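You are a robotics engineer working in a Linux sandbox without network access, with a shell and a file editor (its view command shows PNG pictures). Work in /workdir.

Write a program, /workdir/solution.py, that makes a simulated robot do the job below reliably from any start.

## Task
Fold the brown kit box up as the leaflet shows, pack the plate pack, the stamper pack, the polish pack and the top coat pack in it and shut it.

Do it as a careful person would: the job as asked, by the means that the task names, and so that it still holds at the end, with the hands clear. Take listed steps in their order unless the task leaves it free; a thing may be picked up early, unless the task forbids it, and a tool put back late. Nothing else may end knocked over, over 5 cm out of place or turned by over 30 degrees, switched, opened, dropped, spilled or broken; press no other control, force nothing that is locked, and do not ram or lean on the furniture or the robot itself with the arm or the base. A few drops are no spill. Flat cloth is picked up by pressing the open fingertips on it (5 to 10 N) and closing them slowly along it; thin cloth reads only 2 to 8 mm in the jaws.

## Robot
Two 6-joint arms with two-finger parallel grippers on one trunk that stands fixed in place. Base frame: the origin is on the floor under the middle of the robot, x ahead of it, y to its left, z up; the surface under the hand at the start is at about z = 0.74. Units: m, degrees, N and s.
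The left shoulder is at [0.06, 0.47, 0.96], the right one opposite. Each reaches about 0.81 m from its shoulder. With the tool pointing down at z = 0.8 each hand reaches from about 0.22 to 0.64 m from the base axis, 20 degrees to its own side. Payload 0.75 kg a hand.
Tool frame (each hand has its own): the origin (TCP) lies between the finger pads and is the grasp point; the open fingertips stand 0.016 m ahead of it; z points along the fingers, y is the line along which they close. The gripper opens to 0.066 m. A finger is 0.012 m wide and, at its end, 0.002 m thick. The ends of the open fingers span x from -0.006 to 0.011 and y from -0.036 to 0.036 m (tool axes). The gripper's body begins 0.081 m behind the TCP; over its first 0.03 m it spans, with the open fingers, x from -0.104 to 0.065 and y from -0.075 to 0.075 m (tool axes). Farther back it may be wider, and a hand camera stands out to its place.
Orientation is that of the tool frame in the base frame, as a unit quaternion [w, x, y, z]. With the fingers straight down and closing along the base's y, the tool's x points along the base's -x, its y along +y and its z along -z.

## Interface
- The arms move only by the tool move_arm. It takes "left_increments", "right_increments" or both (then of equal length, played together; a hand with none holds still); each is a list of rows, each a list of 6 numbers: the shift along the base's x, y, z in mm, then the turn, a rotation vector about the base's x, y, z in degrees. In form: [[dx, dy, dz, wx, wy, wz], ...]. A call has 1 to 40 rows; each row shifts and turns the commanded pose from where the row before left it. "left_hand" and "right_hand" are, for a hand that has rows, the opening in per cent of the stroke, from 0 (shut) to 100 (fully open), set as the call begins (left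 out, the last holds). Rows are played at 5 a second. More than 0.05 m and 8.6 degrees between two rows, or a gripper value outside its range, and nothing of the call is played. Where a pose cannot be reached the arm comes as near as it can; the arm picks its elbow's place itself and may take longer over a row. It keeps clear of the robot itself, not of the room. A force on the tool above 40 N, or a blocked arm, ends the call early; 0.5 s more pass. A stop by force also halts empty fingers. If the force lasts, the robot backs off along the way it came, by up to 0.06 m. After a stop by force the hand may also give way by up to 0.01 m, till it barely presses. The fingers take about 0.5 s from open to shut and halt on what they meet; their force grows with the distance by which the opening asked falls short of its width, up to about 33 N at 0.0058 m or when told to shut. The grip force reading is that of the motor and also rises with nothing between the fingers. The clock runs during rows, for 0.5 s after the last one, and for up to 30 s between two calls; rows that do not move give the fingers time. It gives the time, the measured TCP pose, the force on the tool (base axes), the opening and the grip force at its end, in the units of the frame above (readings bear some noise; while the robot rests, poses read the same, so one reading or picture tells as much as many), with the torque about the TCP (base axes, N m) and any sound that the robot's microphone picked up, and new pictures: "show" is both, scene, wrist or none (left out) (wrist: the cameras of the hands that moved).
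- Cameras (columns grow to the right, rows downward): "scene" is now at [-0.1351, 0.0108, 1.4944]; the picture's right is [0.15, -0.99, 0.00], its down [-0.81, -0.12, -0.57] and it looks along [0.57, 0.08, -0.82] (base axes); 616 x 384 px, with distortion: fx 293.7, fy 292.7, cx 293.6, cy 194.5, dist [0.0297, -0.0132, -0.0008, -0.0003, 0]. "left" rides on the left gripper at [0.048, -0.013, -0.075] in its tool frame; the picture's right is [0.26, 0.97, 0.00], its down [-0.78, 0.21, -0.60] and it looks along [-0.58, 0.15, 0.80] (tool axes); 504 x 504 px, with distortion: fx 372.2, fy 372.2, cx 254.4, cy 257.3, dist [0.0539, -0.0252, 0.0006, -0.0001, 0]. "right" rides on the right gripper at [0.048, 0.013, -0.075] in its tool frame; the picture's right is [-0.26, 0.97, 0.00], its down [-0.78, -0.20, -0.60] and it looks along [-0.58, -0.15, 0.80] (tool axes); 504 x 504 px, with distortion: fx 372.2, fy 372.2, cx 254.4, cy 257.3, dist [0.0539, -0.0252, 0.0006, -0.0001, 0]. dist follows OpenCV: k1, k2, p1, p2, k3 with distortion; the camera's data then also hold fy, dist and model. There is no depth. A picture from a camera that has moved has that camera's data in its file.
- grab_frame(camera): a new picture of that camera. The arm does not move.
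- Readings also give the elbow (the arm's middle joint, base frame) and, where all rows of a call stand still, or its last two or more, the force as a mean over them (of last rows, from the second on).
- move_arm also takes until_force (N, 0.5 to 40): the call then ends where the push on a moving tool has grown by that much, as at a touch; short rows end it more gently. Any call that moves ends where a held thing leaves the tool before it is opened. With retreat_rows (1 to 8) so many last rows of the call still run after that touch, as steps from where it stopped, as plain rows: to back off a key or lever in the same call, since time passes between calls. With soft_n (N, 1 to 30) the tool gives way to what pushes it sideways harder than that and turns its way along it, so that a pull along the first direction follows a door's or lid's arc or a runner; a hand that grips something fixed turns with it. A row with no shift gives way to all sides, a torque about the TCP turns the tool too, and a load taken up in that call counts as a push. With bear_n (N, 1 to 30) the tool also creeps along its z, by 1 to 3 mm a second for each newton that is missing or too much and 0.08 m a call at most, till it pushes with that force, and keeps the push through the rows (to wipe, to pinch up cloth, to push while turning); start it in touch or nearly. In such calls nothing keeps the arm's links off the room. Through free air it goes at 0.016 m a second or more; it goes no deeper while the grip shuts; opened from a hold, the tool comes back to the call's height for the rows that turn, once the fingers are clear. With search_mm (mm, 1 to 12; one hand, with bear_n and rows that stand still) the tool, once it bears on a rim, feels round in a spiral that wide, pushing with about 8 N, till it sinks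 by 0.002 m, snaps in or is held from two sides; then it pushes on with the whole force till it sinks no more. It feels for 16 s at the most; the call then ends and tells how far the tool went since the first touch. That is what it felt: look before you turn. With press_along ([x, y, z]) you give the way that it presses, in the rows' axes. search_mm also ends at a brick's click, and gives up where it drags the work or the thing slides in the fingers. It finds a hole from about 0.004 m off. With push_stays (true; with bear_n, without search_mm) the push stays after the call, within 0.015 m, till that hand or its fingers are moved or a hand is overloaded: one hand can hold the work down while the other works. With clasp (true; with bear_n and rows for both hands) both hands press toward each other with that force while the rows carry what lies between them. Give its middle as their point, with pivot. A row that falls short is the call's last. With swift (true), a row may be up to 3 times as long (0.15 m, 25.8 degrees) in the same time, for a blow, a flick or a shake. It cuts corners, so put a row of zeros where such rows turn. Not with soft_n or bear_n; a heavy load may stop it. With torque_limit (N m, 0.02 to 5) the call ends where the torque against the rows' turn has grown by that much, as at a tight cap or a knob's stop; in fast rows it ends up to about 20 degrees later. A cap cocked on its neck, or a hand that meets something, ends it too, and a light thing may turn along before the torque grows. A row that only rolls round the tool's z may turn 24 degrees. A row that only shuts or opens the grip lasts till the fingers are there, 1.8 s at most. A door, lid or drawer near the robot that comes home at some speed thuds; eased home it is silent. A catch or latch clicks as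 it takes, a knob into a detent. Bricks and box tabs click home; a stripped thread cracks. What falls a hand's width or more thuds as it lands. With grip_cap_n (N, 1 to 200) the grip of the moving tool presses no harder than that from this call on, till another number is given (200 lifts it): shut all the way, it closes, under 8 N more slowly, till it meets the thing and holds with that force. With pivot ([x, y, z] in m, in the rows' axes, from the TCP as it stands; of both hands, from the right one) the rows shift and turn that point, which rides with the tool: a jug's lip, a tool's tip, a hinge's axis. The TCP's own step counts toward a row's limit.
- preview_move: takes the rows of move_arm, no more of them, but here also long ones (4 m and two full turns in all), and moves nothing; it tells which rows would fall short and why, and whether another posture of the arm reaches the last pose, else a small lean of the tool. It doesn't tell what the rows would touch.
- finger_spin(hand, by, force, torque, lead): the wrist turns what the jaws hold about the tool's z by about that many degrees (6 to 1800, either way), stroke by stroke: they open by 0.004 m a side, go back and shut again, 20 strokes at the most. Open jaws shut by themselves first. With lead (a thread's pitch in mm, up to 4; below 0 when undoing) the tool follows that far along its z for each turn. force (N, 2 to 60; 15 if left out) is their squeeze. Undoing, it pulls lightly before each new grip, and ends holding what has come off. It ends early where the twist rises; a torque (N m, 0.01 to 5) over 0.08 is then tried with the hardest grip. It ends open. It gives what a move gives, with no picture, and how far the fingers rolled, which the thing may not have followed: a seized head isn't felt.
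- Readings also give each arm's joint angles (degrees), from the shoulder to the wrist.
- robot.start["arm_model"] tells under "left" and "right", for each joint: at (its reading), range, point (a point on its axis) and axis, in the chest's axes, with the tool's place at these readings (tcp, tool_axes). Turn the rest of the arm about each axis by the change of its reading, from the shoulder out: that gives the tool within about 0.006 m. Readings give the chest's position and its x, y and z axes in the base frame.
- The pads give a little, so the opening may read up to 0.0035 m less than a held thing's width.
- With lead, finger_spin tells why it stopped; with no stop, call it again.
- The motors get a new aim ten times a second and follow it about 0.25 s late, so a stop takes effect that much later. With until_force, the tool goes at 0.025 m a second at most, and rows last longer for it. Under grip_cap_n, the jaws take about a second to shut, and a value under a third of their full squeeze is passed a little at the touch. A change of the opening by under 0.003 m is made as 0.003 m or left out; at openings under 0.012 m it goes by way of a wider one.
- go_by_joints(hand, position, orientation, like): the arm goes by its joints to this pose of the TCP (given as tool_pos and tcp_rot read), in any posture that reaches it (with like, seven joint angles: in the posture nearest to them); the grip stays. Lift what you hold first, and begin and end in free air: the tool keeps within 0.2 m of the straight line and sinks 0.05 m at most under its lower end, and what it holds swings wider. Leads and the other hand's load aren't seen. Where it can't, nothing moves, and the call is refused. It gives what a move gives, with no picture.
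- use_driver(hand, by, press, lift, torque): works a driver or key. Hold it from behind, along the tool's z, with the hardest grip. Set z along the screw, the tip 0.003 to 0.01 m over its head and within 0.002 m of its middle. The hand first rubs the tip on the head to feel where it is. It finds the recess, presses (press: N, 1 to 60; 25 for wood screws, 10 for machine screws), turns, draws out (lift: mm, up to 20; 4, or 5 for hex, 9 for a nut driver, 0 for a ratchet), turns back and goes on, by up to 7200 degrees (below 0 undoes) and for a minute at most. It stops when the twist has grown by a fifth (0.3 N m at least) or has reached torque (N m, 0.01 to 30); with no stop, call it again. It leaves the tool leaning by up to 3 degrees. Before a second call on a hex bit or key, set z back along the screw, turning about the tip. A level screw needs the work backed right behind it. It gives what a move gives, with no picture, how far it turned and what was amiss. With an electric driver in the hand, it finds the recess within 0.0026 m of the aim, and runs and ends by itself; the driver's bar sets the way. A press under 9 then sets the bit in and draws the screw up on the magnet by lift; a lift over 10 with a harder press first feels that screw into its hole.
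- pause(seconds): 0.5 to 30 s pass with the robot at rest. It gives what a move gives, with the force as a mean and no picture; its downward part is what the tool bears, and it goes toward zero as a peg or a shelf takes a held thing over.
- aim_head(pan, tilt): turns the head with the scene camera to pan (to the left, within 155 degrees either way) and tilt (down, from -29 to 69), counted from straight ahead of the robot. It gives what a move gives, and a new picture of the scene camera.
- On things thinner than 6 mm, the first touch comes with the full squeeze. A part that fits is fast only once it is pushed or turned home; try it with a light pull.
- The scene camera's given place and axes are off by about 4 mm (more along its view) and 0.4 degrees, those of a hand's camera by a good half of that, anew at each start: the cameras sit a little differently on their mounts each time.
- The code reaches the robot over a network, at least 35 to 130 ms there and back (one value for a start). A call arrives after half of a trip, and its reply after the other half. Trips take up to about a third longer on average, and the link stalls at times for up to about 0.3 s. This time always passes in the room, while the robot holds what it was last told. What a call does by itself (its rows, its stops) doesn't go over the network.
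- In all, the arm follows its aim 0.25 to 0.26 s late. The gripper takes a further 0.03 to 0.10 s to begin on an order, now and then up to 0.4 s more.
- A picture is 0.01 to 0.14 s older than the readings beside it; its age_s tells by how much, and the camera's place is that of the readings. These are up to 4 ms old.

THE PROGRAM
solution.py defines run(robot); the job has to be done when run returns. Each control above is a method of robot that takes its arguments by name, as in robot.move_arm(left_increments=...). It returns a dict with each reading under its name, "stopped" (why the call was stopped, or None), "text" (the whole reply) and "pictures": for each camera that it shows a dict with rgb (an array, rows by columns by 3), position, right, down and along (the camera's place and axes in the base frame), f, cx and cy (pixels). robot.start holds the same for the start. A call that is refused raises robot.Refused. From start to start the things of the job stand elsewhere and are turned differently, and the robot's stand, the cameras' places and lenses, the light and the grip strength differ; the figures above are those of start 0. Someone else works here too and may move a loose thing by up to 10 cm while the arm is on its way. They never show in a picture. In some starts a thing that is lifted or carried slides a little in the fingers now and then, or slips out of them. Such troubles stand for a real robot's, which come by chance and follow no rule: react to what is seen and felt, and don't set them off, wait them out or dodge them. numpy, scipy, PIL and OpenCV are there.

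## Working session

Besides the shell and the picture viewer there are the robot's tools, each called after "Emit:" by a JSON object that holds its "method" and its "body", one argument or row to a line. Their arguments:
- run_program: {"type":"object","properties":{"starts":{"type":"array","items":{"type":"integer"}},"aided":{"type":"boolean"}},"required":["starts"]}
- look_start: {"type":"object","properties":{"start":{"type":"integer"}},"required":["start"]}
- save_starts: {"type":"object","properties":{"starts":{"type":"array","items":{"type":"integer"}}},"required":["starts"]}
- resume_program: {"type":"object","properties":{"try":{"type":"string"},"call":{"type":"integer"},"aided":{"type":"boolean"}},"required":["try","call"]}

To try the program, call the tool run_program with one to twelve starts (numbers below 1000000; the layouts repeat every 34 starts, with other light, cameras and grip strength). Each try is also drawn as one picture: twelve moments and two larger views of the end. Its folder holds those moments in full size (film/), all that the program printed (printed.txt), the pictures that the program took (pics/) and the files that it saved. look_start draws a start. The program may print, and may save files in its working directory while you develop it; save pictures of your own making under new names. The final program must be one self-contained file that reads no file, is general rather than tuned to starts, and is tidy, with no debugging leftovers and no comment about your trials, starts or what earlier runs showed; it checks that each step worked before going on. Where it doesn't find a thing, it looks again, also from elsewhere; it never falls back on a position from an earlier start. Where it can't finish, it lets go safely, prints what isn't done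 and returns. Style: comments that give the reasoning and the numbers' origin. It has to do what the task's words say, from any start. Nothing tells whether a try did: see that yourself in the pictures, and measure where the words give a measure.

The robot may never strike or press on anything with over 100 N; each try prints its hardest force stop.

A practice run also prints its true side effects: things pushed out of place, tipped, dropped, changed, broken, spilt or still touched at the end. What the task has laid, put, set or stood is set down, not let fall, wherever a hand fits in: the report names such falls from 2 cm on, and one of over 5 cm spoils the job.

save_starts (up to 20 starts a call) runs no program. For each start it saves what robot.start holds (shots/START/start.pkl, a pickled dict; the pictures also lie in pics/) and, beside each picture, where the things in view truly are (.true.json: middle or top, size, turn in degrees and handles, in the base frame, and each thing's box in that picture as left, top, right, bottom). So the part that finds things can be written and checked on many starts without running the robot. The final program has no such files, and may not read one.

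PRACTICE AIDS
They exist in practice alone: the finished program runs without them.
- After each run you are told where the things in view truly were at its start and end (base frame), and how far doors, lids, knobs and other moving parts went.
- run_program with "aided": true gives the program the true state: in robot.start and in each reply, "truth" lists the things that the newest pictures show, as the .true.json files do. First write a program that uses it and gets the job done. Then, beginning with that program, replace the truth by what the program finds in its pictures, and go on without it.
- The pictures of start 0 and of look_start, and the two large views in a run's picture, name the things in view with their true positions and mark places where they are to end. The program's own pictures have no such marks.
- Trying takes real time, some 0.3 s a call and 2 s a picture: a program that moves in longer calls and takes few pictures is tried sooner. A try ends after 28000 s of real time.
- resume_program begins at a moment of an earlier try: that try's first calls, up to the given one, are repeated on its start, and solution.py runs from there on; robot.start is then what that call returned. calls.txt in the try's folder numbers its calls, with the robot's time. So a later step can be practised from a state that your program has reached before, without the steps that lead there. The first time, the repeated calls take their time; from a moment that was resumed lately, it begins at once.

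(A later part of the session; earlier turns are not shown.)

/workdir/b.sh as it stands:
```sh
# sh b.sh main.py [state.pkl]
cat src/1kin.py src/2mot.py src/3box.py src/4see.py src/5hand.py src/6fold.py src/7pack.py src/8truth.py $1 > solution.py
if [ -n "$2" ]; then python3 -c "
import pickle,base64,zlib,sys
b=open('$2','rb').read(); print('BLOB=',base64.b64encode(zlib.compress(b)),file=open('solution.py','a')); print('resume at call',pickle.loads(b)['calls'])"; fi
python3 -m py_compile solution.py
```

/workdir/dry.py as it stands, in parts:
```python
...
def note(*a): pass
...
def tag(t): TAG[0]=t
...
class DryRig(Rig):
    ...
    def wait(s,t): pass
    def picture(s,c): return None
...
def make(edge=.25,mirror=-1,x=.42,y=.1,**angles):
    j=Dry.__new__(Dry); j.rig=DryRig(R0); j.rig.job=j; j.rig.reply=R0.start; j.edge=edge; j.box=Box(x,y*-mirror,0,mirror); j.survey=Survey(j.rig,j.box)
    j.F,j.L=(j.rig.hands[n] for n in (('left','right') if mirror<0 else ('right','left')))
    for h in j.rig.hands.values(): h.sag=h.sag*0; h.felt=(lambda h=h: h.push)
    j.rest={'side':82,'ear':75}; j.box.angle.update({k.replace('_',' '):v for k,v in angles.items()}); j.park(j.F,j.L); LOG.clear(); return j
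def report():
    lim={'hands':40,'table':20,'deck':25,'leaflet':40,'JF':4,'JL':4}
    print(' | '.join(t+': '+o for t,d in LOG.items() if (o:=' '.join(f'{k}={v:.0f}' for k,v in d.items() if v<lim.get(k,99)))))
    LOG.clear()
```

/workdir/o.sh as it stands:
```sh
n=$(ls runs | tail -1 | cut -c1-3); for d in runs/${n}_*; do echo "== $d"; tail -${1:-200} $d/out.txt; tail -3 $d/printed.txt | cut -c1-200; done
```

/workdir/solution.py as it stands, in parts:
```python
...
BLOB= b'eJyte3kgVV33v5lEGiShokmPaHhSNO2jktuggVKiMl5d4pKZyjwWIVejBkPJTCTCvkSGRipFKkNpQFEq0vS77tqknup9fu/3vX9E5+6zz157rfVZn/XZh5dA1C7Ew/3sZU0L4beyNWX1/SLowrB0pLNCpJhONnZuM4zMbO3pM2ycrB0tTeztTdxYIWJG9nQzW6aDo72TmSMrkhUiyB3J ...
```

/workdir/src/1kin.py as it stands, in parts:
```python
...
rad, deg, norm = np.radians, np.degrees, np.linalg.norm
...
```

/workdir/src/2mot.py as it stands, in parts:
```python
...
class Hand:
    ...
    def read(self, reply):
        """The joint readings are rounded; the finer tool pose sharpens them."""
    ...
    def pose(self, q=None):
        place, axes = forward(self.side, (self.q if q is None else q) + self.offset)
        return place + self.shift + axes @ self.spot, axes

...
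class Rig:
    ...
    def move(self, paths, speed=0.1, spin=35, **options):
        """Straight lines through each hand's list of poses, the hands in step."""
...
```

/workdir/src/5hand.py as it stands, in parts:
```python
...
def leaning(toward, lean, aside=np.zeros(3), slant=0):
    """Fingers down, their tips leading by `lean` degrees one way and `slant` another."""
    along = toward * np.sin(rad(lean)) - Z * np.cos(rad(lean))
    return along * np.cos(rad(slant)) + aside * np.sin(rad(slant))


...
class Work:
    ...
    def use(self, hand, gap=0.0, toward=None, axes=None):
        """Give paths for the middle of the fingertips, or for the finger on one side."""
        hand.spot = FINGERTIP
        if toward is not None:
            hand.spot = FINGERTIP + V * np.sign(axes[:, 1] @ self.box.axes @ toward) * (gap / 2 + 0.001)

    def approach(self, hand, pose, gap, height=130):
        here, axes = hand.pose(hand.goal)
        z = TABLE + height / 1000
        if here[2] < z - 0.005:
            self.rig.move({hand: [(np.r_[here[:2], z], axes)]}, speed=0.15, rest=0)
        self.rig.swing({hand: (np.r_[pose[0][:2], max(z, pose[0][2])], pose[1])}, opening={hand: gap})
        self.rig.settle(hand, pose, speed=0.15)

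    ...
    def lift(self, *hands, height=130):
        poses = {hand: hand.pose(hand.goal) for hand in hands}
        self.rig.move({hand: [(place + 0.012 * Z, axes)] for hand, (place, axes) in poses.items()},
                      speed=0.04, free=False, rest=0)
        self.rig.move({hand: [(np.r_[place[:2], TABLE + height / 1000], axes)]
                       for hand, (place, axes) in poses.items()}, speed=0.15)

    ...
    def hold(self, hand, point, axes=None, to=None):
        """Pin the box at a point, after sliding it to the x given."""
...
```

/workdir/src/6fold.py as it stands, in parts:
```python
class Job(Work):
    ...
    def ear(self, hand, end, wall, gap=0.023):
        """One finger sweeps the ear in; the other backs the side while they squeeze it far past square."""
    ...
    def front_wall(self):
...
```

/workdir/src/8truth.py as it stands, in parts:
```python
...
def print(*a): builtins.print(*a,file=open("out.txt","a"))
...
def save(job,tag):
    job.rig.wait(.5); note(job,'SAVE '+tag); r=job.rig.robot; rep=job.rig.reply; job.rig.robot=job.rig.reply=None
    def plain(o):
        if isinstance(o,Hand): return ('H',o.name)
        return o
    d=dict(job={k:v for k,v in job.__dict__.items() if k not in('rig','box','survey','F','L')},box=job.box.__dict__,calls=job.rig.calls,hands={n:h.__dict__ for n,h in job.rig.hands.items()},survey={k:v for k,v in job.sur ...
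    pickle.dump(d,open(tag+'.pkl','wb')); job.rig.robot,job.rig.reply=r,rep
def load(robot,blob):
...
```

```bash
cd /workdir && cat src/6fold.py src/7pack.py src/8truth.py src/9a.py; cat dry.py; cat lib.py
```

```text
class Job(Work):
    def side(self, end):
        box, rig, name = self.box, self.rig, end + ' side'
        # The front hand works on the far half of the box and the lid hand on the near half,
        # the holder nearly in line with the push, so that the blank doesn't turn.
        if end == 'far':
            sign, hand, holder = 1, self.F, self.L
            self.hold(holder, (-75, 15, 0))
        else:
            sign, hand, holder = -1, self.L, self.F
            self.hold(holder, (28, -60, 0), box.pose(Z, leaning(V, 28), -V)[1], max(0.45, self.edge + 0.18))
        at = self.edge_poses((sign * 143.2, sign * -20), -sign * U, sign * V, 25, -sign * V)

        def arc(angle):
            c, s = np.cos(rad(angle)), np.sin(rad(angle))
            return at(52.2 - 36 * c - 2 * s, 36 * s - 2 * c, np.interp(angle, [25, 155], [22, 35]))

        tag(name); self.moving = [n for n in PANELS if hangs_on(n, name)]
        self.use(hand, STROKE, sign * U, at(0, 0, 8)[1])
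        for attempt in range(5):
            self.approach(hand, at(-8, 50, 8), STROKE)
            self.survey.loosen(3, 1.5)
            self.look(hand, reach=20)
            self.brace(holder, sign * 2 * U)
            if not self.pry(hand, at, -sign * U):
                continue
            rig.move({hand: [arc(angle) for angle in np.linspace(25, 155, 8)]}, speed=0.08, free=False)
            rig.wait(9)
            rig.picture('scene'); note(self, 'held')
            rig.move({hand: [arc(angle) for angle in np.linspace(155, 60, 6)]}, speed=0.1, free=False)
            self.brace(holder, 0 * U)
            self.lift(hand)
            self.survey.loosen(4, 2)
            self.look(hand, reach=28, skip=[other for other in PANELS if hangs_on(other, name)])
            if self.measure(name, np.arange(0, 110, 5), hand) > 60:
                break
        self.moving = []
        self.lift(holder)

    def ear(self, hand, end, wall, gap=0.023):
        """One finger sweeps the ear in; the other backs the side while they squeeze it far past square."""
        box, rig, name = self.box, self.rig, '%s %s ear' % (end, wall)
        across, out = U * (1 if end == 'far' else -1), V * (1 if wall == 'back' else -1)

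        def at(inside, beyond):
            return box.pose(across * (96 - inside) + out * (92.1 + beyond) + 27 * Z, -Z, -out)

        tag(name); self.moving = [name, end + ' side']
        self.use(hand)
        self.approach(hand, at(-26, 40), 0, height=85)
        sweep = [at(-22, 40), at(-4, 32), at(6, 14), at(6, -8)]
        rig.move({hand: sweep}, speed=0.05, free=False, opening={hand: 0.058})
        rig.picture('scene'); note(self, 'swept')
        rig.move({hand: [at(14, -26)]}, speed=0.025, free=False, opening={hand: gap}, rest=2)
        rig.wait(9)
        rig.picture('scene'); rig.picture(hand.name); note(self, 'held')
        rig.move({hand: [at(6, -8), at(6, 14), at(-4, 36)]}, speed=0.06, free=False, opening={hand: 0.058})
        self.lift(hand, height=85)
        box.angle[name] = 88
        rig.picture('scene'); rig.picture(hand.name); note(self, 'ear')

    def front_wall(self):
        F, rig, box = self.F, self.rig, self.box
        at = self.edge_poses((0, -201), V, U, 10, -U)
        tag('front'); self.moving = ['front', 'top', 'inner']
        self.use(F, STROKE, -V, at(0, 0, 8)[1])
        for attempt in range(5):
            self.approach(F, at(-8, 50, 8), STROKE, height=90)
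            self.survey.loosen(3, 1.5)
            self.look(F, reach=20)
            if self.pry(F, at, V):
                break
        rig.picture('scene'); note(self, 'pried')

        def arc(angle, radius, lean):
            c, s = np.cos(rad(angle)), np.sin(rad(angle))
            return at(106.4 - radius * c - 2 * s, radius * s - 2 * c, lean)

        rig.move({F: [arc(18, 90, 35), arc(25, 70, 45), arc(35, 55, 50), arc(55, 42, 45), arc(75, 40, 35), arc(98, 40, 25)]},
                 speed=0.06, free=False)
        rig.wait(6)
        rig.picture('scene'); rig.picture(F.name); note(self, 'wall up')
        rig.move({F: [arc(70, 42, 40), arc(45, 60, 50), arc(30, 105, 45)]}, speed=0.1, free=False)
        rig.picture('scene'); note(self, 'rest')
        save(self, 'wall')

import pickle, builtins, time
np.set_printoptions(precision=1,suppress=True,linewidth=200)
def print(*a): builtins.print(*a,file=open("out.txt","a"))
TRUE={}
def log_reply(rig,r):
    pickle.dump([(n,h.q,h.order,h.goal,h.heading,h.push,r[n+'_contact_force']) for n,h in rig.hands.items()],open('joints.pkl','ab'))
    builtins.print(rig.calls,round(r['clock'],1),*[f"{n[0]} {(h.pose()[0]*1000).round(1)} g{((h.pose(h.goal)[0]-h.pose()[0])*1000).round(1)} p{h.push.round(1)} f{felt(h).round(1)} F{r[n+'_contact_force']} gap{h.gap*1000:.1f} {r[n+'_finger_force']}" for n,h in rig.hands.items()],file=open('trace.txt','a'))
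    for l in r['text'].split('\n'):
        if 'sound' in l or 'hear' in l or 'short' in l: print('   ',rig.calls,l[:160])
    log_truth(r)
def log_truth(r):
    if r.get('truth'): TRUE.update({t['name'].replace('brown kit box ',''):t for t in r['truth']}); TRUE['seen']={t['name'].replace('brown kit box ','') for t in r['truth']}
def tname(box,n):
    a,b=('right','left') if box.mirror>0 else ('left','right')
    return {'front':'front wall','top':'wall top','inner':'inner wall','back':'back wall','flap':'lid flap'}.get(n,n.replace('far',a).replace('near',b).replace('wing','lid wing'))
def true_angle(box,n): return TRUE.get(tname(box,n),{}).get('now',0)
def short(n): return ''.join(w[0] for w in n.split()) if ' ' in n else n
def log_fit(s,camera,fit):
    if fit.count<30 or fit.strain>4.5: print('   ',s.rig.calls,'fit',camera,fit.count,round(fit.share,2),'strain',round(fit.strain,1))
def note(job,tag):
    box=job.box; b=TRUE.get('brown kit box'); o=''
    if b: o=f"{b['centre'][0]*1000:.0f} {b['centre'][1]*1000:.0f} {(b['yaw']+90)%180-90:.0f}"+(f" t{b['tilt']}" if b['tilt'] else '')
    print(job.rig.calls,f"{job.rig.reply['clock']:.0f}s",tag,' '.join(f"{short(n)}={a:.0f}"+(f"/{true_angle(box,n):.0f}" if b and abs(a-true_angle(box,n))>2.5 else '')+('' if tname(box,n) in TRUE.get('seen',()) or not b else '?') for n,a in box.angle.items() if max(abs(a),abs(true_angle(box,n)))>1.5),f'| {box.x*1000:.0f} {box.y*1000:.0f} {deg(box.yaw):.1f} /',o)
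def save(job,tag):
    job.rig.wait(.5); note(job,'SAVE '+tag); r=job.rig.robot; rep=job.rig.reply; job.rig.robot=job.rig.reply=None
    def plain(o):
        if isinstance(o,Hand): return ('H',o.name)
        return o
    d=dict(job={k:v for k,v in job.__dict__.items() if k not in('rig','box','survey','F','L')},box=job.box.__dict__,calls=job.rig.calls,hands={n:h.__dict__ for n,h in job.rig.hands.items()},survey={k:v for k,v in job.survey.__dict__.items() if k not in('rig','box')},true=TRUE)
    pickle.dump(d,open(tag+'.pkl','wb')); job.rig.robot,job.rig.reply=r,rep
def load(robot,blob):
    import base64,zlib
    d=pickle.loads(zlib.decompress(base64.b64decode(blob))); job=Job.__new__(Job); job.__dict__.update(d['job']); TRUE.update(d['true'])
    job.rig=Rig(robot); job.rig.reply=robot.start; job.rig.calls=d['calls']; job.box=Box(0,0,0,1); job.box.__dict__.update(d['box'])
    for n,h in d['hands'].items(): job.rig.hands[n].__dict__.update(h)
    job.survey=Survey(job.rig,job.box); job.survey.__dict__.update(d['survey'])
    job.F,job.L=(job.rig.hands[n] for n in (('left','right') if job.box.mirror<0 else ('right','left')))
    return job

PRY=[]
def note_pry(job,hand,at,inward,end=False):
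    t=(hand.pose()[0]-at(0,0,8)[0])*1000@job.box.axes; f=felt(hand)@job.box.axes; a=np.cross(Z,inward)
    PRY.append(f'{t@inward:.1f} z{t[2]:.1f} f{f@inward:.1f},{f@a:.1f}')
    if end: print('   pry',' | '.join(PRY)); PRY.clear()
def tag(t): pass

def felt(h):
    J=jacobian(h.side,h.q+h.offset,h.spot)[3:,3:5].T
    return np.linalg.lstsq(J,(STIFFNESS*(h.order+h.hanging(h.q)-h.q))[3:5],rcond=None)[0]
def run(robot):
    job=Job(robot); rig=job.rig; F,L=job.F,job.L; box=job.box
    note(job,'start'); job.calibrate(); job.find_table_edge(); note(job,f'edge {job.edge:.3f}')
    job.drag(max(.37,job.edge+.08),.10*F.side,0); job.park(F); save(job,'dragged')
    job.side('far'); job.park(L)
    job.side('near'); job.park(F,L); job.find_box()
    job.hold(L,(0,70,0),box.pose(Z,leaning(-V,28),V)[1],max(.42,job.edge+.12))
    save(job,'sides')
    job.ear(F,'far','front'); job.ear(F,'near','front',.018); save(job,'ears')
    job.front_wall()
"""Kinematic dry run: reach and clearances.  from dry import *; job=make(edge,mirror); ...; report()"""
import pickle,sys
from scipy.spatial import cKDTree
exec(''.join(open('/workdir/src/'+f).read() for f in ('1kin.py','2mot.py','3box.py','4see.py','5hand.py','6fold.py','7pack.py')))
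np.set_printoptions(precision=1,suppress=True,linewidth=200)
def note(*a): pass
def save(*a): pass
def note_pry(*a): pass
def log_reply(*a): pass
def true_angle(*a): return 0
def blk(x,y,z,s=12):
    g=np.stack(np.meshgrid(*[np.linspace(a,b,max(2,int((b-a)/s)+1)) for a,b in (x,y,z)]),-1).reshape(-1,3); return g
BODY=np.vstack([blk((-45,25),(-78,78),(-108,-75)),blk((-104,-45),(-40,40),(-140,-80)),blk((40,65),(-28,28),(-95,-60)),blk((-30,30),(-30,30),(-210,-108),20)])
def fingers(g):
    o=[]
    for d in np.arange(0,92,5.):
        k=min(d,66)/66
        for s in(1,-1):
            for x in np.linspace(-2.5-32*k,7.5+17*k,4):
                for y in (g/2+.07*d,g/2+2+.42*min(d,70)): o.append((x,s*y,16-d))
    return np.array(o)
def cloud(h,q,g):
    p,R,pts,_=chain(h.side,q); f=fingers(g*1000)
    arm=np.vstack([np.linspace(pts[0],pts[2],12),np.linspace(pts[2],pts[3],12)])
    return p+f/1000@R.T, p+BODY/1000@R.T, arm
LOG={}; TAG=['']
def low(k,v):
    d=LOG.setdefault(TAG[0],{}); d[k]=min(d.get(k,1e9),v)
def tag(t): TAG[0]=t
def check(job):
    c={h:cloud(h,h.q,h.gap) for h in job.rig.hands.values()}; a,b=c.values()
    A,B=np.vstack(a[:2]),np.vstack(b[:2]); tA,tB=cKDTree(A),cKDTree(B)
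    low('hands',1000*min(tA.query(B)[0].min(),tA.query(b[2])[0].min()-.033,tB.query(a[2])[0].min()-.033,cKDTree(a[2]).query(b[2])[0].min()-.066))
    for h,(f,body,arm) in c.items():
        n='F' if h is job.F else 'L'; P=np.vstack([f,body])
        low('table',1000*(min(body[:,2].min(),arm[:,2].min()-.033)-TABLE))
        d=np.maximum(P[:,0]-.15,P[:,2]-.89); low('deck',1000*d.min())
        s=(np.abs(P[:,1]-.1)<.35)&(P[:,2]<TABLE+.22)
        if s.any(): low('leaflet',1000*(job.edge+.42+.25*(P[s,2]-TABLE)-P[s,0]).min())
        low('J'+n,deg(min((h.q-LOWEST).min(),(HIGHEST-h.q).min())))
        Q=job.box.local(P)
        for name,ang in job.box.angle.items():
            m,sh=job.box.placing(name)
            if abs(m[2,2])>.99 and sh[2]<5 or name in job.moving: continue
            q=(Q-sh)@m; e=np.maximum((q[:,:2]@HULLS[name][:,:2].T+HULLS[name][:,2]).max(1),0); dd=np.hypot(e,q[:,2]).min()
            if dd<12: low(n+':'+name,dd)
class Dry(Job):
    moving=()
    def look(s,*a,**k): return True
    def find_box(s,*a,**k): pass
    def land(s,hand,pose,height,*a,**k): s.rig.move({hand:[(np.r_[pose[0][:2],TABLE+height/1000],pose[1])]}); return height
    def measure(s,name,angles,*a,**k): s.box.angle[name]=s.rest.get(name,s.rest.get(name.split()[-1],0)); return s.box.angle[name]
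class DryRig(Rig):
    def play(s,tracks,push=None,opening=None,**k):
        for h,g in (opening or {}).items(): h.gap=g
        for i in range(len(next(iter(tracks.values())))):
            for h,t in tracks.items():
                if np.abs(t[i]-h.q).max()>rad(25): print('JUMP',TAG[0],h.name,deg(t[i]-h.q))
                h.q=h.goal=h.order=t[i]; h.push=np.array((push or {}).get(h,np.zeros(3)),float)
            check(s.job)
    def wait(s,t): pass
    def picture(s,c): return None
class R0: start=pickle.load(open('/workdir/shots/15/start.pkl','rb'))
def make(edge=.25,mirror=-1,x=.42,y=.1,**angles):
    j=Dry.__new__(Dry); j.rig=DryRig(R0); j.rig.job=j; j.rig.reply=R0.start; j.edge=edge; j.box=Box(x,y*-mirror,0,mirror); j.survey=Survey(j.rig,j.box)
    j.F,j.L=(j.rig.hands[n] for n in (('left','right') if mirror<0 else ('right','left')))
    for h in j.rig.hands.values(): h.sag=h.sag*0; h.felt=(lambda h=h: h.push)
    j.rest={'side':82,'ear':75}; j.box.angle.update({k.replace('_',' '):v for k,v in angles.items()}); j.park(j.F,j.L); LOG.clear(); return j
def report():
    lim={'hands':40,'table':20,'deck':25,'leaflet':40,'JF':4,'JL':4}
    print(' | '.join(t+': '+o for t,d in LOG.items() if (o:=' '.join(f'{k}={v:.0f}' for k,v in d.items() if v<lim.get(k,99)))))
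    LOG.clear()
import pickle,json,glob,time,sys,os
exec(''.join(open('/workdir/src/'+f).read() for f in ('1kin.py','2mot.py','3box.py','4see.py')))
np.set_printoptions(precision=1,suppress=True,linewidth=200)
def draw(view,box,scale=1):
    im=cv2.resize(np.clip(view.rgb[...,::-1],0,255).astype(np.uint8),None,fx=scale,fy=scale); pts,n=silhouette(box,view)
    px=view.project(box.world(np.vstack([box.on(k,f) for k,f in pts.items()]))); d,ok=card_edges(view,px,n,3)
    for p,o in zip(px,ok): cv2.circle(im,tuple(((p+.5)*scale).astype(int)),1,(0,255,0) if o else (0,0,255),-1)
    return im
def sheet(ims,cols,f='v/a.png',size=None):
    if size: ims=[cv2.resize(i,size,interpolation=cv2.INTER_AREA) for i in ims]
    ims=ims+[ims[0]*0]*(-len(ims)%cols); cv2.imwrite('/workdir/'+f,np.vstack([np.hstack(ims[i:i+cols]) for i in range(0,len(ims),cols)]))
```

```bash
cd /workdir && sh b.sh src/9a.py
```

```text
(no output)
```

Emit:
{"method": "run_program", "body": {
  "starts": [16,3],
  "aided": true
}}

```text
start 16: the program ran to its end; ended at 436 s after 299 calls; force stops 0; side effects: kit box is still touched; picture: runs/040_start16/film.png
truly, at the start (base frame, m): brown kit box middle [0.387, 0.099, 0.741], turned 175.0 degrees; plate pack middle [0.609, -0.363, 0.749], turned -63.0 degrees; brown kit box inside top [0.387, 0.098, 0.742], turned 175.0 degrees; stamper pack middle [0.349, -0.435, 0.753], turned 3.0 degrees; polish pack middle [0.396, 0.381, 0.753], turned 74.0 degrees; top coat pack middle [0.642, 0.427, 0.753], turned -33.0 degrees; brown kit box lid middle [0.366, -0.138, 0.741], turned to 0.0 degrees (shut 90.0, open 0.0); brown kit box left lid wing middle [0.474, -0.151, 0.741], turned to 0.0 degrees (shut 90.0, open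 0.0); brown kit box lid flap middle [0.356, -0.25, 0.741], turned to 0.0 degrees (shut 90.0, open 0.0); brown kit box right lid wing middle [0.258, -0.132, 0.741], turned to 0.0 degrees (shut 90.0, open 0.0); brown kit box back wall middle [0.376, -0.021, 0.741], turned to -0.0 degrees (shut 90.0, open 0.0); brown kit box front wall middle [0.398, 0.219, 0.741], turned to -0.0 degrees (shut 90.0, open 0.0); brown kit box wall top middle [0.4, 0.248, 0.741], turned to -0.0 degrees (shut 90.0, open 0.0); brown kit box left back ear middle [0.493, -0.031, 0.741], turned to 0.0 degrees (shut 90.0, open 0.0); brown kit box right front ear middle [0.282, 0.23, 0.741], turned to -0.0 degrees (shut 90.0, open 0.0); brown kit box inner wall middle [0.403, 0.275, 0.741], turned to -0.0 degrees (shut 90.0, open 0.0)
truly, at the end (base frame, m): brown kit box middle [0.409, 0.093, 0.741], turned 176.0 degrees; plate pack middle [0.609, -0.363, 0.749], turned -63.0 degrees; brown kit box inside top [0.409, 0.092, 0.742], turned 176.0 degrees; stamper pack middle [0.349, -0.435, 0.753], turned 3.0 degrees; polish pack middle [0.396, 0.381, 0.753], turned 74.0 degrees; top coat pack middle [0.642, 0.427, 0.753], turned -33.0 degrees; brown kit box back wall middle [0.402, -0.028, 0.741], turned to 0.2 degrees (shut 90.0, open 0.0); brown kit box inner wall middle [0.42, 0.27, 0.744], turned to 1.3 degrees (shut 90.0, open 0.0); brown kit box wall top middle [0.418, 0.242, 0.742], turned to 1.3 degrees (shut 90.0, open 0.0); brown kit box right back ear middle [0.308, -0.021, 0.766], turned to -1.2 degrees (shut 90.0, open 0.0); brown kit box front wall middle [0.416, 0.213, 0.741], turned to 0.8 degrees (shut 90.0, open 0.0); brown kit box left back ear middle [0.496, -0.033, 0.766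], turned to -0.5 degrees (shut 90.0, open 0.0); brown kit box right side middle [0.316, 0.099, 0.767], turned to 84.3 degrees (shut 90.0, open 0.0); brown kit box right front ear middle [0.324, 0.22, 0.767], turned to 1.3 degrees (shut 90.0, open 0.0); brown kit box left side middle [0.503, 0.087, 0.767], turned to 83.4 degrees (shut 90.0, open 0.0); brown kit box left front ear middle [0.51, 0.208, 0.767], turned to 0.8 degrees (shut 90.0, open 0.0)
truly, parts that move: brown kit box lid turns from 90 (shut) to 0 (open) degrees: 0 at the start, -0.3 to 0 on the way, -0.3 at the end; brown kit box left lid wing turns from 90 (shut) to 0 (open) degrees: 0 at the start, 0 to 0.1 on the way, 0.1 at the end; brown kit box lid flap turns from 90 (shut) to 0 (open) degrees: 0 at the start, 0 to 0 on the way, 0 at the end; brown kit box right lid wing turns from 90 (shut) to 0 (open) degrees: 0 at the start, 0 to 0.1 on the way, 0.1 at the end; brown kit box back wall turns from 90 (shut) to 0 (open) degrees: -0 at the start, -0 to 0.2 on the way, 0.2 at the end; brown kit box front wall turns from 90 (shut) to 0 (open) degrees: -0 at the start, -0 to 1.1 on the way, 0.8 at the end; brown kit box wall top turns from 90 (shut) to 0 (open) degrees: -0 at the start, -0.1 to 1.3 on the way, 1.3 at the end; brown kit box left back ear turns from 90 (shut) to 0 (open) degrees: 0 at the start, -10.6 to 0 on the way, -0.5 at the end

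start 3: the program crashed; ended at 242 s after 155 calls; force stops 1, the hardest at 40 N; side effects: kit box is still touched; kit box right front ear is still touched; picture: runs/040_start3/film.png
truly, at the start (base frame, m): brown kit box middle [0.416, 0.059, 0.741], turned 163.0 degrees; plate pack middle [0.347, -0.395, 0.749], turned 107.0 degrees; brown kit box inside top [0.416, 0.057, 0.742], turned 163.0 degrees; stamper pack middle [0.579, -0.411, 0.753], turned -32.0 degrees; polish pack middle [0.581, 0.299, 0.753], turned -165.0 degrees; top coat pack middle [0.437, 0.38, 0.753], turned 15.0 degrees; brown kit box right front ear middle [0.34, 0.209, 0.741], turned to -0.0 degrees (shut 90.0, open 0.0); brown kit box front wall middle [0.451, 0.174, 0.741], turned to -0.0 degrees (shut 90.0, open 0.0); brown kit box wall top middle [0.46, 0.201, 0.741], turned to -0.0 degrees (shut 90.0, open 0.0); brown kit box inner wall middle [0.468, 0.228, 0.741], turned to -0.0 degrees (shut 90.0, open 0.0); brown kit box lid middle [0.346, -0.169, 0.741], turned to 0.0 degrees (shut 90.0, open 0.0); brown kit box right side middle [0.304, 0.093, 0.741], turned to 0.0 degrees (shut 90.0, open 0.0); brown kit box right lid wing middle [0.242, -0.141, 0.741], turned to 0.0 degrees (shut 90.0, open 0.0); brown kit box back wall middle [0.381, -0.057, 0.741], turned to -0.0 degrees (shut 90.0, open 0.0); brown kit box right back ear middle [0.269, -0.022, 0.741], turned to 0.0 degrees (shut 90.0, open 0.0); brown kit box lid flap middle [0.313, -0.277, 0.741], turned to 0.0 degrees (shut 90.0, open 0.0)
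truly, at the end (base frame, m): brown kit box middle [0.425, 0.083, 0.744], turned 177.0 degrees; plate pack middle [0.347, -0.395, 0.749], turned 107.0 degrees; brown kit box inside top [0.425, 0.082, 0.745], turned 177.0 degrees; polish pack middle [0.581, 0.299, 0.753], turned -165.0 degrees; top coat pack middle [0.437, 0.38, 0.753], turned 15.0 degrees; brown kit box right front ear middle [0.362, 0.207, 0.764], turned to 13.9 degrees (shut 90.0, open 0.0); brown kit box back wall middle [0.418, -0.037, 0.741], turned to 2.1 degrees (shut 90.0, open 0.0); brown kit box front wall middle [0.432, 0.204, 0.744], turned to -9.1 degrees (shut 90.0, open 0.0); brown kit box right back ear middle [0.342, -0.033, 0.761], turned to -2.6 degrees (shut 90.0, open 0.0); brown kit box wall top middle [0.433, 0.232, 0.741], turned to 3.6 degrees (shut 90.0, open 0.0); brown kit box inner wall middle [0.435, 0.26, 0.741], turned to 3.5 degrees (shut 90.0, open 0.0); brown kit box right side middle [0.35, 0.087, 0.765], turned to 128.6 degrees (shut 90.0, open 0.0); brown kit box left side middle [0.518, 0.077, 0.77], turned to 84.5 degrees (shut 90.0, open 0.0); brown kit box lid middle [0.411, -0.154, 0.741], turned to -0.1 degrees (shut 90.0, open 0.0); brown kit box left front ear middle [0.525, 0.198, 0.774], turned to 0.7 degrees (shut 90.0, open 0.0); brown kit box left lid wing middle [0.519, -0.164, 0.741], turned to 0.1 degrees (shut 90.0, open 0.0)
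truly, parts that move: brown kit box right front ear turns from 90 (shut) to 0 (open) degrees: -0 at the start, -10.5 to 14.5 on the way, 13.9 at the end; brown kit box front wall turns from 90 (shut) to 0 (open) degrees: -0 at the start, -10 to -0 on the way, -9.1 at the end; brown kit box wall top turns from 90 (shut) to 0 (open) degrees: -0 at the start, -0.2 to 4.2 on the way, 3.6 at the end; brown kit box inner wall turns from 90 (shut) to 0 (open) degrees: -0 at the start, -0 to 3.6 on the way, 3.5 at the end; brown kit box lid turns from 90 (shut) to 0 (open) degrees: 0 at the start, -0.1 to 0 on the way, -0.1 at the end; brown kit box right side turns from 90 (shut) to 0 (open) degrees: 0 at the start, -1.4 to 142.8 on the way, 128.6 at the end; brown kit box right lid wing turns from 90 (shut) to 0 (open) degrees: 0 at the start, 0 to 0.1 on the way, 0.1 at the end; brown kit box back wall turns from 90 (shut) to 0 (open) degrees: -0 at the start, -0 to 2.3 on the way, 2.1 at the end
Traceback (most recent call last):
  File "solution.py", line 989, in run
    job.ear(F,'far','front'); job.ear(F,'near','front',.018); save(job,'ears')
                              ~~~~~~~^^^^^^^^^^^^^^^^^^^^^^^
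  File "solution.py", line 899, in ear
    rig.move({hand: [at(14, -26)]}, speed=0.025, free=False, opening={hand: gap}, rest=2)
    ~~~~~~~~^^^^^^^^^^^^^^^^^^^^^^^^^^^^^^^^^^^^^^^^^^^^^^^^^^^^^^^^^^^^^^^^^^^^^^^^^^^^^
  File "solution.py", line 247, in move
    self.play(tracks, **options)
    ~~~~~~~~~^^^^^^^^^^^^^^^^^^^
  File "solution.py", line 228, in play
    raise Stuck('the arm fell short: %s' % (reply['stopped'] or 'out of reach'))
<run_path>.Stuck: the arm fell short: stopped in row 5 (left hand): the force on the tool passed its limit at 40 N (the readings are from after the stop); the commanded pose is now the measured one
```

```bash
cd /workdir && sh o.sh; ls runs/040_start16/pics | tail -30
```

```text
== runs/040_start16
2 2s start  | 397 101 -4.8 / 387 99 -5
17 32s edge 0.264  | 399 98 -5.3 / 387 99 -5
    landed right -4.0
30 51s found 0.67  | 378 100 -2.3 / 366 101 -2
33 54s found 0.66  | 375 97 0.7 / 362 98 1
37 60s SAVE dragged  | 375 97 0.7 / 362 99 1
    landed right 3.1
    landed left 2.8
   pry 0.0 z2.2 f2.9,0.5 | -0.1 z2.3 f2.2,0.0 | 0.0 z4.6 f1.8,-0.1 | -0.0 z1.0 f2.9,0.7 | -0.0 z1.1 f2.5,0.1 | 10.3 z26.1 f1.4,0.5
70 114s held fs=0/7 | 377 99 0.6 / 364 103 1
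76 120s measured far side fs=6 | 379 99 0.7 / 364 103 1
   pry 2.4 z1.3 f1.8,0.3 | 2.4 z1.5 f2.0,-0.0 | 2.6 z4.0 f2.0,0.0 | 3.4 z1.4 f1.8,0.3 | 3.7 z2.6 f2.5,0.1 | 11.1 z20.9 f1.3,0.1
100 158s held fs=5/143 ffe=0/-11 fbe=0/-11 | 378 98 0.5 / 364 103 1
106 163s measured far side fs=86 | 380 99 0.5 / 364 103 1
118 183s found 0.86 fs=86/84 | 438 96 -2.2 / 425 97 -2
121 186s found 0.85 fs=87/84 | 446 99 -1.7 / 432 100 -1
   pry 21.7 z3.3 f0.9,0.3 | 26.0 z3.5 f0.6,0.8 | 26.0 z3.5 f0.6,0.8
   pry -3.1 z1.3 f2.3,-1.5 | -3.2 z1.4 f2.0,-0.1 | -2.9 z4.0 f1.8,0.2 | 19.4 z3.6 f0.8,0.9 | 23.0 z3.6 f1.7,-0.1 | 23.0 z3.6 f1.7,-0.1
   pry -3.1 z0.9 f2.8,-1.0 | -3.1 z1.1 f2.0,-0.3 | -2.9 z3.7 f1.7,0.1 | -3.6 z1.8 f2.6,-0.7 | -3.5 z1.7 f2.5,-0.0 | 0.2 z23.2 f3.3,0.7
183 270s held fs=85 ns=0/142 nfe=0/-10 nbe=0/-10 | 445 98 -1.7 / 434 102 -1
189 275s measured near side fs=85 ns=95/84 | 446 100 -0.5 / 434 102 -1
193 282s found 0.95 fs=86/83 ns=95/84 | 448 103 -0.9 / 434 104 -1
202 296s found 0.81 fs=86/83 ns=95/84 | 429 95 -0.9 / 415 96 -1
205 299s found 0.81 fs=87/83 ns=95/84 | 416 103 -0.4 / 402 104 0
207 301s SAVE sides fs=87/83 ns=95/84 | 416 103 -0.4 / 402 103 0
212 310s swept fs=87/130 ns=95/84 | 416 103 -0.4 / 401 101 0
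216 321s held fs=87/115 ns=95/84 | 416 103 -0.4 / 401 101 1
221 326s ear fs=87 ffe=88/1 ns=95/84 | 416 103 -0.4 / 400 101 1
226 334s swept fs=87/83 ffe=88/1 ns=95/134 | 416 103 -0.4 / 408 93 -3
230 345s held fs=87/83 ffe=88/1 ns=95/117 | 416 103 -0.4 / 408 93 -3
235 349s ear fs=87/83 ffe=88/1? ns=95/84 nfe=88/1 | 416 103 -0.4 / 409 93 -3
236 351s SAVE ears fs=87/83 ffe=88/1? ns=95/84 nfe=88/1 | 416 103 -0.4 / 409 93 -3
    240 fit left 29 0.34 strain 3.2
   pry -4.6 z0.8 f4.0,-2.2 | -2.8 z0.7 f1.5,-0.3 | 8.2 z2.2 f1.4,-0.7
    251 fit left 25 0.3 strain 2.7
   pry -5.8 z0.8 f2.5,-2.3 | -4.7 z0.9 f2.1,-0.6 | 8.5 z1.2 f-0.3,-0.3
    262 fit left 27 0.33 strain 2.2
   pry -7.5 z0.5 f3.9,-3.4 | -6.6 z0.5 f1.9,-0.4 | 8.6 z1.0 f0.8,-0.6
    273 fit left 26 0.31 strain 2.0
   pry -4.2 z0.5 f3.1,-2.8 | -1.5 z0.8 f1.3,-0.4 | 8.8 z1.6 f0.9,-0.3
    285 fit left 24 0.29 strain 1.8
   pry -7.1 z0.5 f3.8,-3.5 | -7.0 z0.6 f2.0,-0.3 | 8.7 z0.8 f-0.7,-0.2
292 422s pried fs=87/83 ffe=88/1 ns=95/84 nfe=88/1 | 416 103 -0.4 / 409 93 -3
296 432s wall up fs=87/83 ffe=88/1 ns=95/84 nfe=88/1 | 416 103 -0.4 / 409 93 -4
298 435s rest fs=87/83 ffe=88/1 ns=95/84 nfe=88/1 | 416 103 -0.4 / 409 93 -4
299 436s SAVE wall fs=87/83 ffe=88/1 ns=95/84 nfe=88/1 | 416 103 -0.4 / 409 93 -4
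== runs/040_start3
2 3s start  | 427 52 -17.1 / 416 59 -17
17 32s edge 0.256  | 426 55 -16.9 / 416 59 -17
    landed left 3.4
31 55s found 0.63  | 393 103 -4.1 / 384 106 -4
34 58s found 0.65  | 372 99 -1.2 / 362 101 -1
38 64s SAVE dragged  | 372 99 -1.2 / 362 101 -1
    landed right 3.4
   pry 0.2 z2.7 f0.7,0.2 | 0.4 z2.9 f2.0,-0.0 | 0.5 z5.3 f2.8,0.3 | 0.2 z2.8 f2.4,0.3 | 0.3 z2.8 f2.5,0.1 | 5.7 z24.5 f3.0,0.6
64 109s held fs=0/144 ffe=0/-12 fbe=0/-12 | 373 97 -1.0 / 362 101 -1
70 114s measured far side fs=89/85 | 379 93 -1.7 / 362 101 -1
81 132s found 0.86 fs=87/81 | 434 95 -2.2 / 423 97 -2
84 135s found 0.86 fs=86/81 | 446 97 -1.2 / 435 99 -1
   pry -0.9 z2.1 f3.1,-1.1 | -0.9 z2.2 f2.0,-0.0 | -0.6 z4.5 f2.0,0.0 | -0.8 z2.3 f1.3,0.1 | -0.7 z2.2 f1.9,-0.2 | 1.7 z20.2 f0.8,1.5
115 181s held fs=86/80 ns=0/143 nfe=0/-10 nbe=0/-10 | 444 98 -1.5 / 436 101 0
121 186s measured near side fs=84/80 ns=85 | 444 100 0.0 / 436 101 0
125 193s found 0.94 fs=84/80 ns=85 | 449 103 -0.4 / 437 105 0
134 208s found 0.84 fs=85/80 ns=85 | 428 98 -0.9 / 416 99 -1
136 210s SAVE sides fs=85/80 ns=85 | 428 98 -0.9 / 416 99 -1
140 217s swept fs=85/128 ns=85 | 428 98 -0.9 / 415 98 -1
144 229s held fs=85/114 ns=85 | 428 98 -0.9 / 415 97 -1
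149 233s ear fs=85 ffe=88/1 ns=85 | 428 98 -0.9 / 414 97 0
154 241s swept front=0/-10 top=0/4 inner=0/4 back=0 fs=85 ffe=88/1 ns=85/131 nfe=0/14 nbe=0/-3 | 428 98 -0.9 / 425 87 -5 t2
  File "solution.py", line 228, in play
    raise Stuck('the arm fell short: %s' % (reply['stopped'] or 'out of reach'))
<run_path>.Stuck: the arm fell short: stopped in row 5 (left hand): the force on the tool passed its limit at 40 N (the readings are from after the stop); the commanded pose is now the measured one
250_left.json
250_left.png
255_scene.json
255_scene.png
258_scene.json
258_scene.png
259_left.json
259_left.png
263_scene.json
263_scene.png
264_left.json
264_left.png
269_left.json
269_left.png
281_left.json
281_left.png
292_left.json
292_left.png
304_left.json
304_left.png
317_left.json
317_left.png
324_scene.json
324_scene.png
327_scene.json
327_scene.png
328_left.json
328_left.png
330_scene.json
330_scene.png
```

View /workdir/runs/040_start16/film.png

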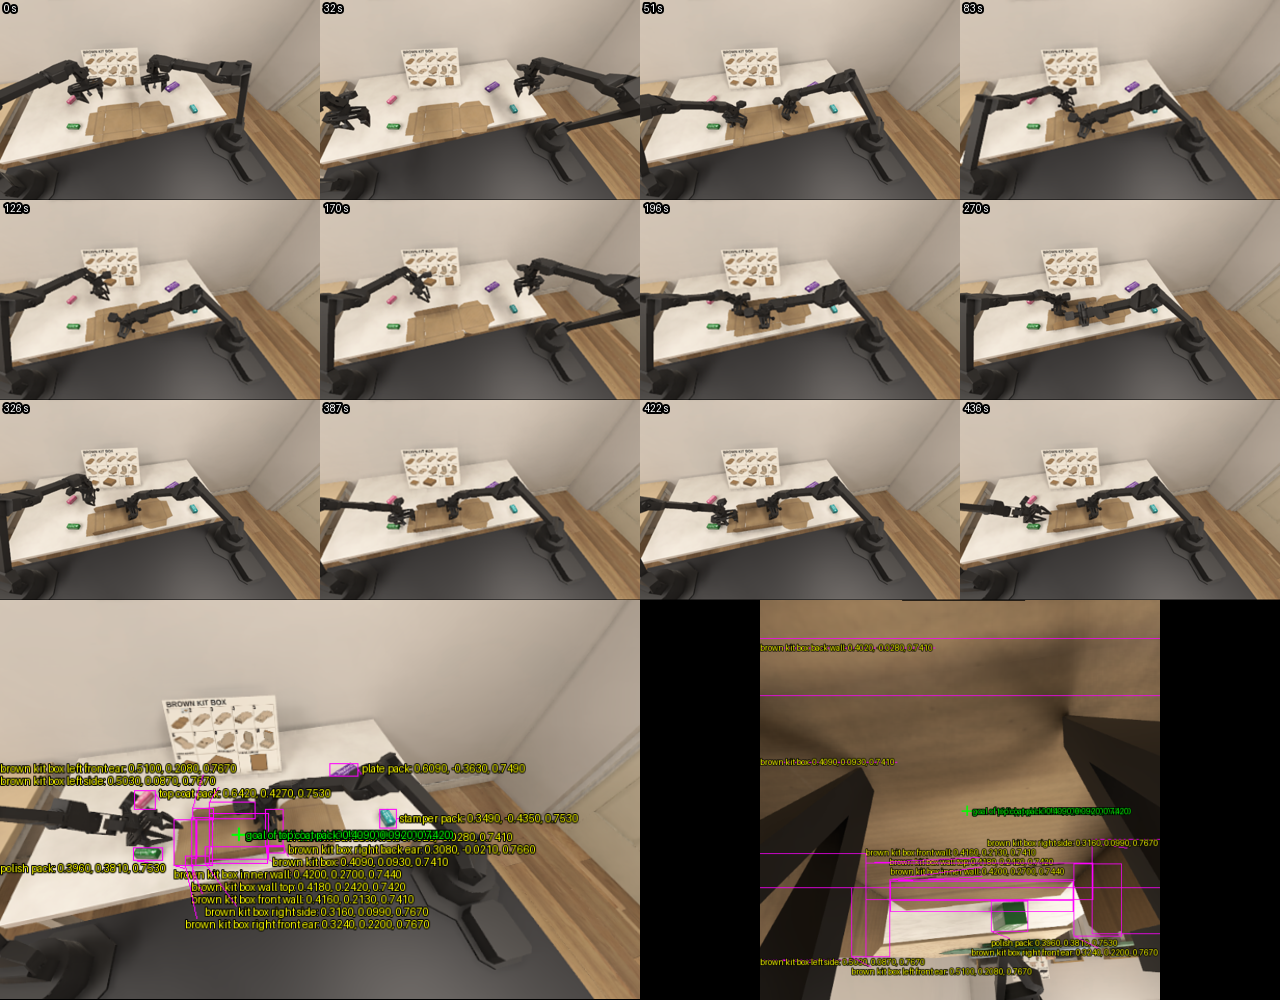

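```bash
cd /workdir && python3 - <<'E'
s=open('src/6fold.py').read()
a=s.index("    def ear("); b=s.index("    def front_wall")
s=s[:a]+'''    def ear(self, hand, end, wall, most=156, slot=0.006, lean=10):
        """Swing an ear round in the slot between the fingers, which also keeps the side upright."""
        box, rig, name = self.box, self.rig, '%s %s ear' % (end, wall)
        across, out = U * (1 if end == 'far' else -1), V * (1 if wall == 'back' else -1)

        def at(angle):
            along = out * np.cos(rad(angle)) - across * np.sin(rad(angle))
            # Which way the camera faces is set by the range of the wrist's roll.
            return box.pose(across * 93 + out * 92.1 + along * 45 + 28 * Z, leaning(-out, lean), along * across[0])

        tag(name); self.moving = [name, end + ' side']
        self.use(hand)
        self.approach(hand, at(0), 0.03, height=85)
        rig.move({hand: [at(0)]}, free=False, opening={hand: slot}, rest=2)
        rig.move({hand: [at(angle) for angle in np.linspace(0, 90, 7)]}, speed=0.05, free=False)
        rig.picture('scene'); note(self, 'swept')
        rig.move({hand: [at(angle) for angle in np.linspace(90, most, 6)]}, speed=0.05, free=False)
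        rig.wait(9)
        rig.picture('scene'); rig.picture(hand.name); note(self, 'held')
        rig.move({hand: [at(angle) for angle in np.linspace(most, 88, 6)]}, speed=0.06, free=False)
        rig.move({hand: [at(88)]}, free=False, opening={hand: 0.03}, rest=1)
        self.lift(hand, height=85)
        box.angle[name] = 88
        rig.picture('scene'); rig.picture(hand.name); note(self, 'ear')

'''+s[b:]
open('src/6fold.py','w').write(s)
E
cat > t5.py <<'E'
from dry import *
for edge in (.19,.32):
  for mirror in (-1,1):
    for v,cs,ln in ((70,V,28),(80,-V,28),(120,V,28),(120,-V,28)):
        j=make(edge,mirror,max(.42,edge+.12),far_side=82,near_side=82); box=j.box
        try:
            j.hold(j.L,(0,v,0),box.pose(Z,leaning(-V,ln),cs)[1])
            j.ear(j.F,'far','front'); j.ear(j.F,'near','front')
        except Stuck as e: print(e)
        print(edge,mirror,v,cs[1],end=' '); report()
E
python3 t5.py
```

```text
0.19 -1 70 1.0 far front ear: hands=30 | near front ear: hands=3
0.19 -1 80 -1.0 
0.19 -1 120 1.0 near front ear: hands=33
0.19 -1 120 -1.0 
0.19 1 70 1.0 near front ear: hands=3 | far front ear: hands=30
0.19 1 80 -1.0 
0.19 1 120 1.0 near front ear: hands=33
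0.19 1 120 -1.0 
0.32 -1 70 1.0 near front ear: hands=3 | far front ear: hands=30
0.32 -1 80 -1.0 
0.32 -1 120 1.0 near front ear: hands=33
0.32 -1 120 -1.0 
0.32 1 70 1.0 near front ear: hands=3 | far front ear: hands=30
0.32 1 80 -1.0 
0.32 1 120 1.0 near front ear: hands=33
0.32 1 120 -1.0 
```

```bash
cd /workdir && cat > src/9b.py <<'E'
def run(robot):
    job=load(robot,BLOB); rig=job.rig; F,L=job.F,job.L; box=job.box
    box.angle['near side']=84
    job.lift(L)
    job.hold(L,(0,75,0),box.pose(Z,leaning(-V,28),-V)[1])
    job.ear(F,'far','front'); job.ear(F,'near','front'); save(job,'ears')
    job.front_wall()
E
sh b.sh src/9b.py runs/040_start16/sides.pkl; sed -n 1,3p runs/040_start16/calls.txt; grep -n "^ *20[6-9]\|^ *22[0-9]" runs/040_start16/calls.txt | cut -c1-150 | head -20
```

```text
resume at call 207
1 2.4 s move_arm
2 2.4 s grab_frame
3 5.5 s move_arm
206:206 300.1 s move_arm
207:207 301.1 s pause
208:208 304.5 s move_arm
209:209 305.7 s move_arm
220:220 325.9 s grab_frame
221:221 325.9 s grab_frame
222:222 328.1 s move_arm
223:223 329.3 s move_arm
224:224 330.9 s move_arm
225:225 333.5 s move_arm
226:226 333.5 s grab_frame
227:227 335.3 s move_arm
228:228 344.9 s pause
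229:229 345.0 s grab_frame
```

Emit:
{"method": "resume_program", "body": {
  "try": "runs/040_start16",
  "call": 207,
  "aided": true
}}

```text
start 16: the program crashed; ended at 407 s after 62 calls; force stops 1, the hardest at 40 N; side effects: kit box is still touched; picture: runs/041_start16/film.png
truly, at the start (base frame, m): brown kit box middle [0.387, 0.099, 0.741], turned 175.0 degrees; plate pack middle [0.609, -0.363, 0.749], turned -63.0 degrees; brown kit box inside top [0.387, 0.098, 0.742], turned 175.0 degrees; stamper pack middle [0.349, -0.435, 0.753], turned 3.0 degrees; polish pack middle [0.396, 0.381, 0.753], turned 74.0 degrees; top coat pack middle [0.642, 0.427, 0.753], turned -33.0 degrees; brown kit box lid middle [0.366, -0.138, 0.741], turned to 0.0 degrees (shut 90.0, open 0.0); brown kit box left lid wing middle [0.474, -0.151, 0.741], turned to 0.0 degrees (shut 90.0, open 0.0); brown kit box lid flap middle [0.356, -0.25, 0.741], turned to 0.0 degrees (shut 90.0, open 0.0); brown kit box right lid wing middle [0.258, -0.132, 0.741], turned to 0.0 degrees (shut 90.0, open 0.0); brown kit box back wall middle [0.376, -0.021, 0.741], turned to -0.0 degrees (shut 90.0, open 0.0); brown kit box front wall middle [0.398, 0.219, 0.741], turned to -0.0 degrees (shut 90.0, open 0.0); brown kit box wall top middle [0.4, 0.248, 0.741], turned to -0.0 degrees (shut 90.0, open 0.0); brown kit box left back ear middle [0.493, -0.031, 0.741], turned to 0.0 degrees (shut 90.0, open 0.0); brown kit box right front ear middle [0.282, 0.23, 0.741], turned to -0.0 degrees (shut 90.0, open 0.0); brown kit box inner wall middle [0.403, 0.275, 0.741], turned to -0.0 degrees (shut 90.0, open 0.0)
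truly, at the end (base frame, m): brown kit box middle [0.405, 0.101, 0.741], turned 179.0 degrees; plate pack middle [0.609, -0.363, 0.749], turned -63.0 degrees; brown kit box inside top [0.405, 0.099, 0.742], turned 179.0 degrees; stamper pack middle [0.349, -0.435, 0.753], turned 3.0 degrees; polish pack middle [0.396, 0.381, 0.753], turned 74.0 degrees; top coat pack middle [0.642, 0.427, 0.753], turned -33.0 degrees; brown kit box inner wall middle [0.408, 0.278, 0.742], turned to 0.3 degrees (shut 90.0, open 0.0); brown kit box wall top middle [0.407, 0.25, 0.742], turned to 0.5 degrees (shut 90.0, open 0.0); brown kit box back wall middle [0.403, -0.02, 0.741], turned to 0.0 degrees (shut 90.0, open 0.0); brown kit box front wall middle [0.407, 0.221, 0.741], turned to 0.7 degrees (shut 90.0, open 0.0); brown kit box right back ear middle [0.309, -0.018, 0.767], turned to -0.4 degrees (shut 90.0, open 0.0); brown kit box right front ear middle [0.341, 0.196, 0.77], turned to 85.0 degrees (shut 90.0, open 0.0); brown kit box left front ear middle [0.472, 0.195, 0.77], turned to 83.6 degrees (shut 90.0, open 0.0); brown kit box left side middle [0.499, 0.099, 0.767], turned to 83.0 degrees (shut 90.0, open 0.0); brown kit box right side middle [0.311, 0.102, 0.767], turned to 83.4 degrees (shut 90.0, open 0.0); brown kit box lid middle [0.401, -0.137, 0.741], turned to -0.0 degrees (shut 90.0, open 0.0)
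truly, parts that move: brown kit box lid turns from 90 (shut) to 0 (open) degrees: 0 at the start, 0 to 0 on the way, -0 at the end; brown kit box left lid wing turns from 90 (shut) to 0 (open) degrees: 0 at the start, 0 to 0.1 on the way, 0.1 at the end; brown kit box lid flap turns from 90 (shut) to 0 (open) degrees: 0 at the start, 0 to 0 on the way, 0 at the end; brown kit box right lid wing turns from 90 (shut) to 0 (open) degrees: 0 at the start, 0 to 0.1 on the way, 0.1 at the end; brown kit box back wall turns from 90 (shut) to 0 (open) degrees: -0 at the start, -0 to -0 on the way, 0 at the end; brown kit box front wall turns from 90 (shut) to 0 (open) degrees: -0 at the start, -0 to 1.5 on the way, 0.7 at the end; brown kit box wall top turns from 90 (shut) to 0 (open) degrees: -0 at the start, -0.1 to 0.5 on the way, 0.5 at the end; brown kit box left back ear turns from 90 (shut) to 0 (open) degrees: 0 at the start, -10.6 to 0 on the way, -0.2 at the end
Traceback (most recent call last):
  File "solution.py", line 990, in run
    job.front_wall()
    ~~~~~~~~~~~~~~^^
  File "solution.py", line 919, in front_wall
    if self.pry(F, at, V):
       ~~~~~~~~^^^^^^^^^^
  File "solution.py", line 838, in pry
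    floor = meet(14, 2.5)
  File "solution.py", line 818, in meet
    rig.move({hand: [at(0, low, lean)]}, speed=0.004, free=False, push={hand: way * 3}, ramp=9)
    ~~~~~~~~^^^^^^^^^^^^^^^^^^^^^^^^^^^^^^^^^^^^^^^^^^^^^^^^^^^^^^^^^^^^^^^^^^^^^^^^^^^^^^^^^^^
  File "solution.py", line 247, in move
    self.play(tracks, **options)
    ~~~~~~~~~^^^^^^^^^^^^^^^^^^^
  File "solution.py", line 228, in play
    raise Stuck('the arm fell short: %s' % (reply['stopped'] or 'out of reach'))
<run_path>.Stuck: the arm fell short: stopped in row 9 (left hand): the force on the tool passed its limit at 40 N (the readings are from after the stop); the commanded pose is now the measured one
```

```bash
cd /workdir && sh o.sh
```

```text
== runs/041_start16
223 332s swept fs=87/84 ffe=0/84 ns=84 | 416 103 -0.4 / 403 102 0
227 344s held fs=87/79 ffe=0/153 ns=84 | 416 103 -0.4 / 403 101 0
233 351s ear fs=87/83 ffe=88/84 ns=84 | 416 103 -0.4 / 403 101 0
239 363s swept fs=87/83 ffe=88/84 ns=84 nfe=0/83 | 416 103 -0.4 / 403 101 0
243 376s held fs=87/83 ffe=88/84? ns=84/80 nfe=0/153 | 416 103 -0.4 / 405 102 -1
249 383s ear fs=87/83 ffe=88/84 ns=84 nfe=88/85 | 416 103 -0.4 / 405 102 -1
250 384s SAVE ears fs=87/83 ffe=88/84 ns=84 nfe=88/85 | 416 103 -0.4 / 405 102 -1
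  File "solution.py", line 228, in play
    raise Stuck('the arm fell short: %s' % (reply['stopped'] or 'out of reach'))
<run_path>.Stuck: the arm fell short: stopped in row 9 (left hand): the force on the tool passed its limit at 40 N (the readings are from after the stop); the commanded pose is now the measured one
```

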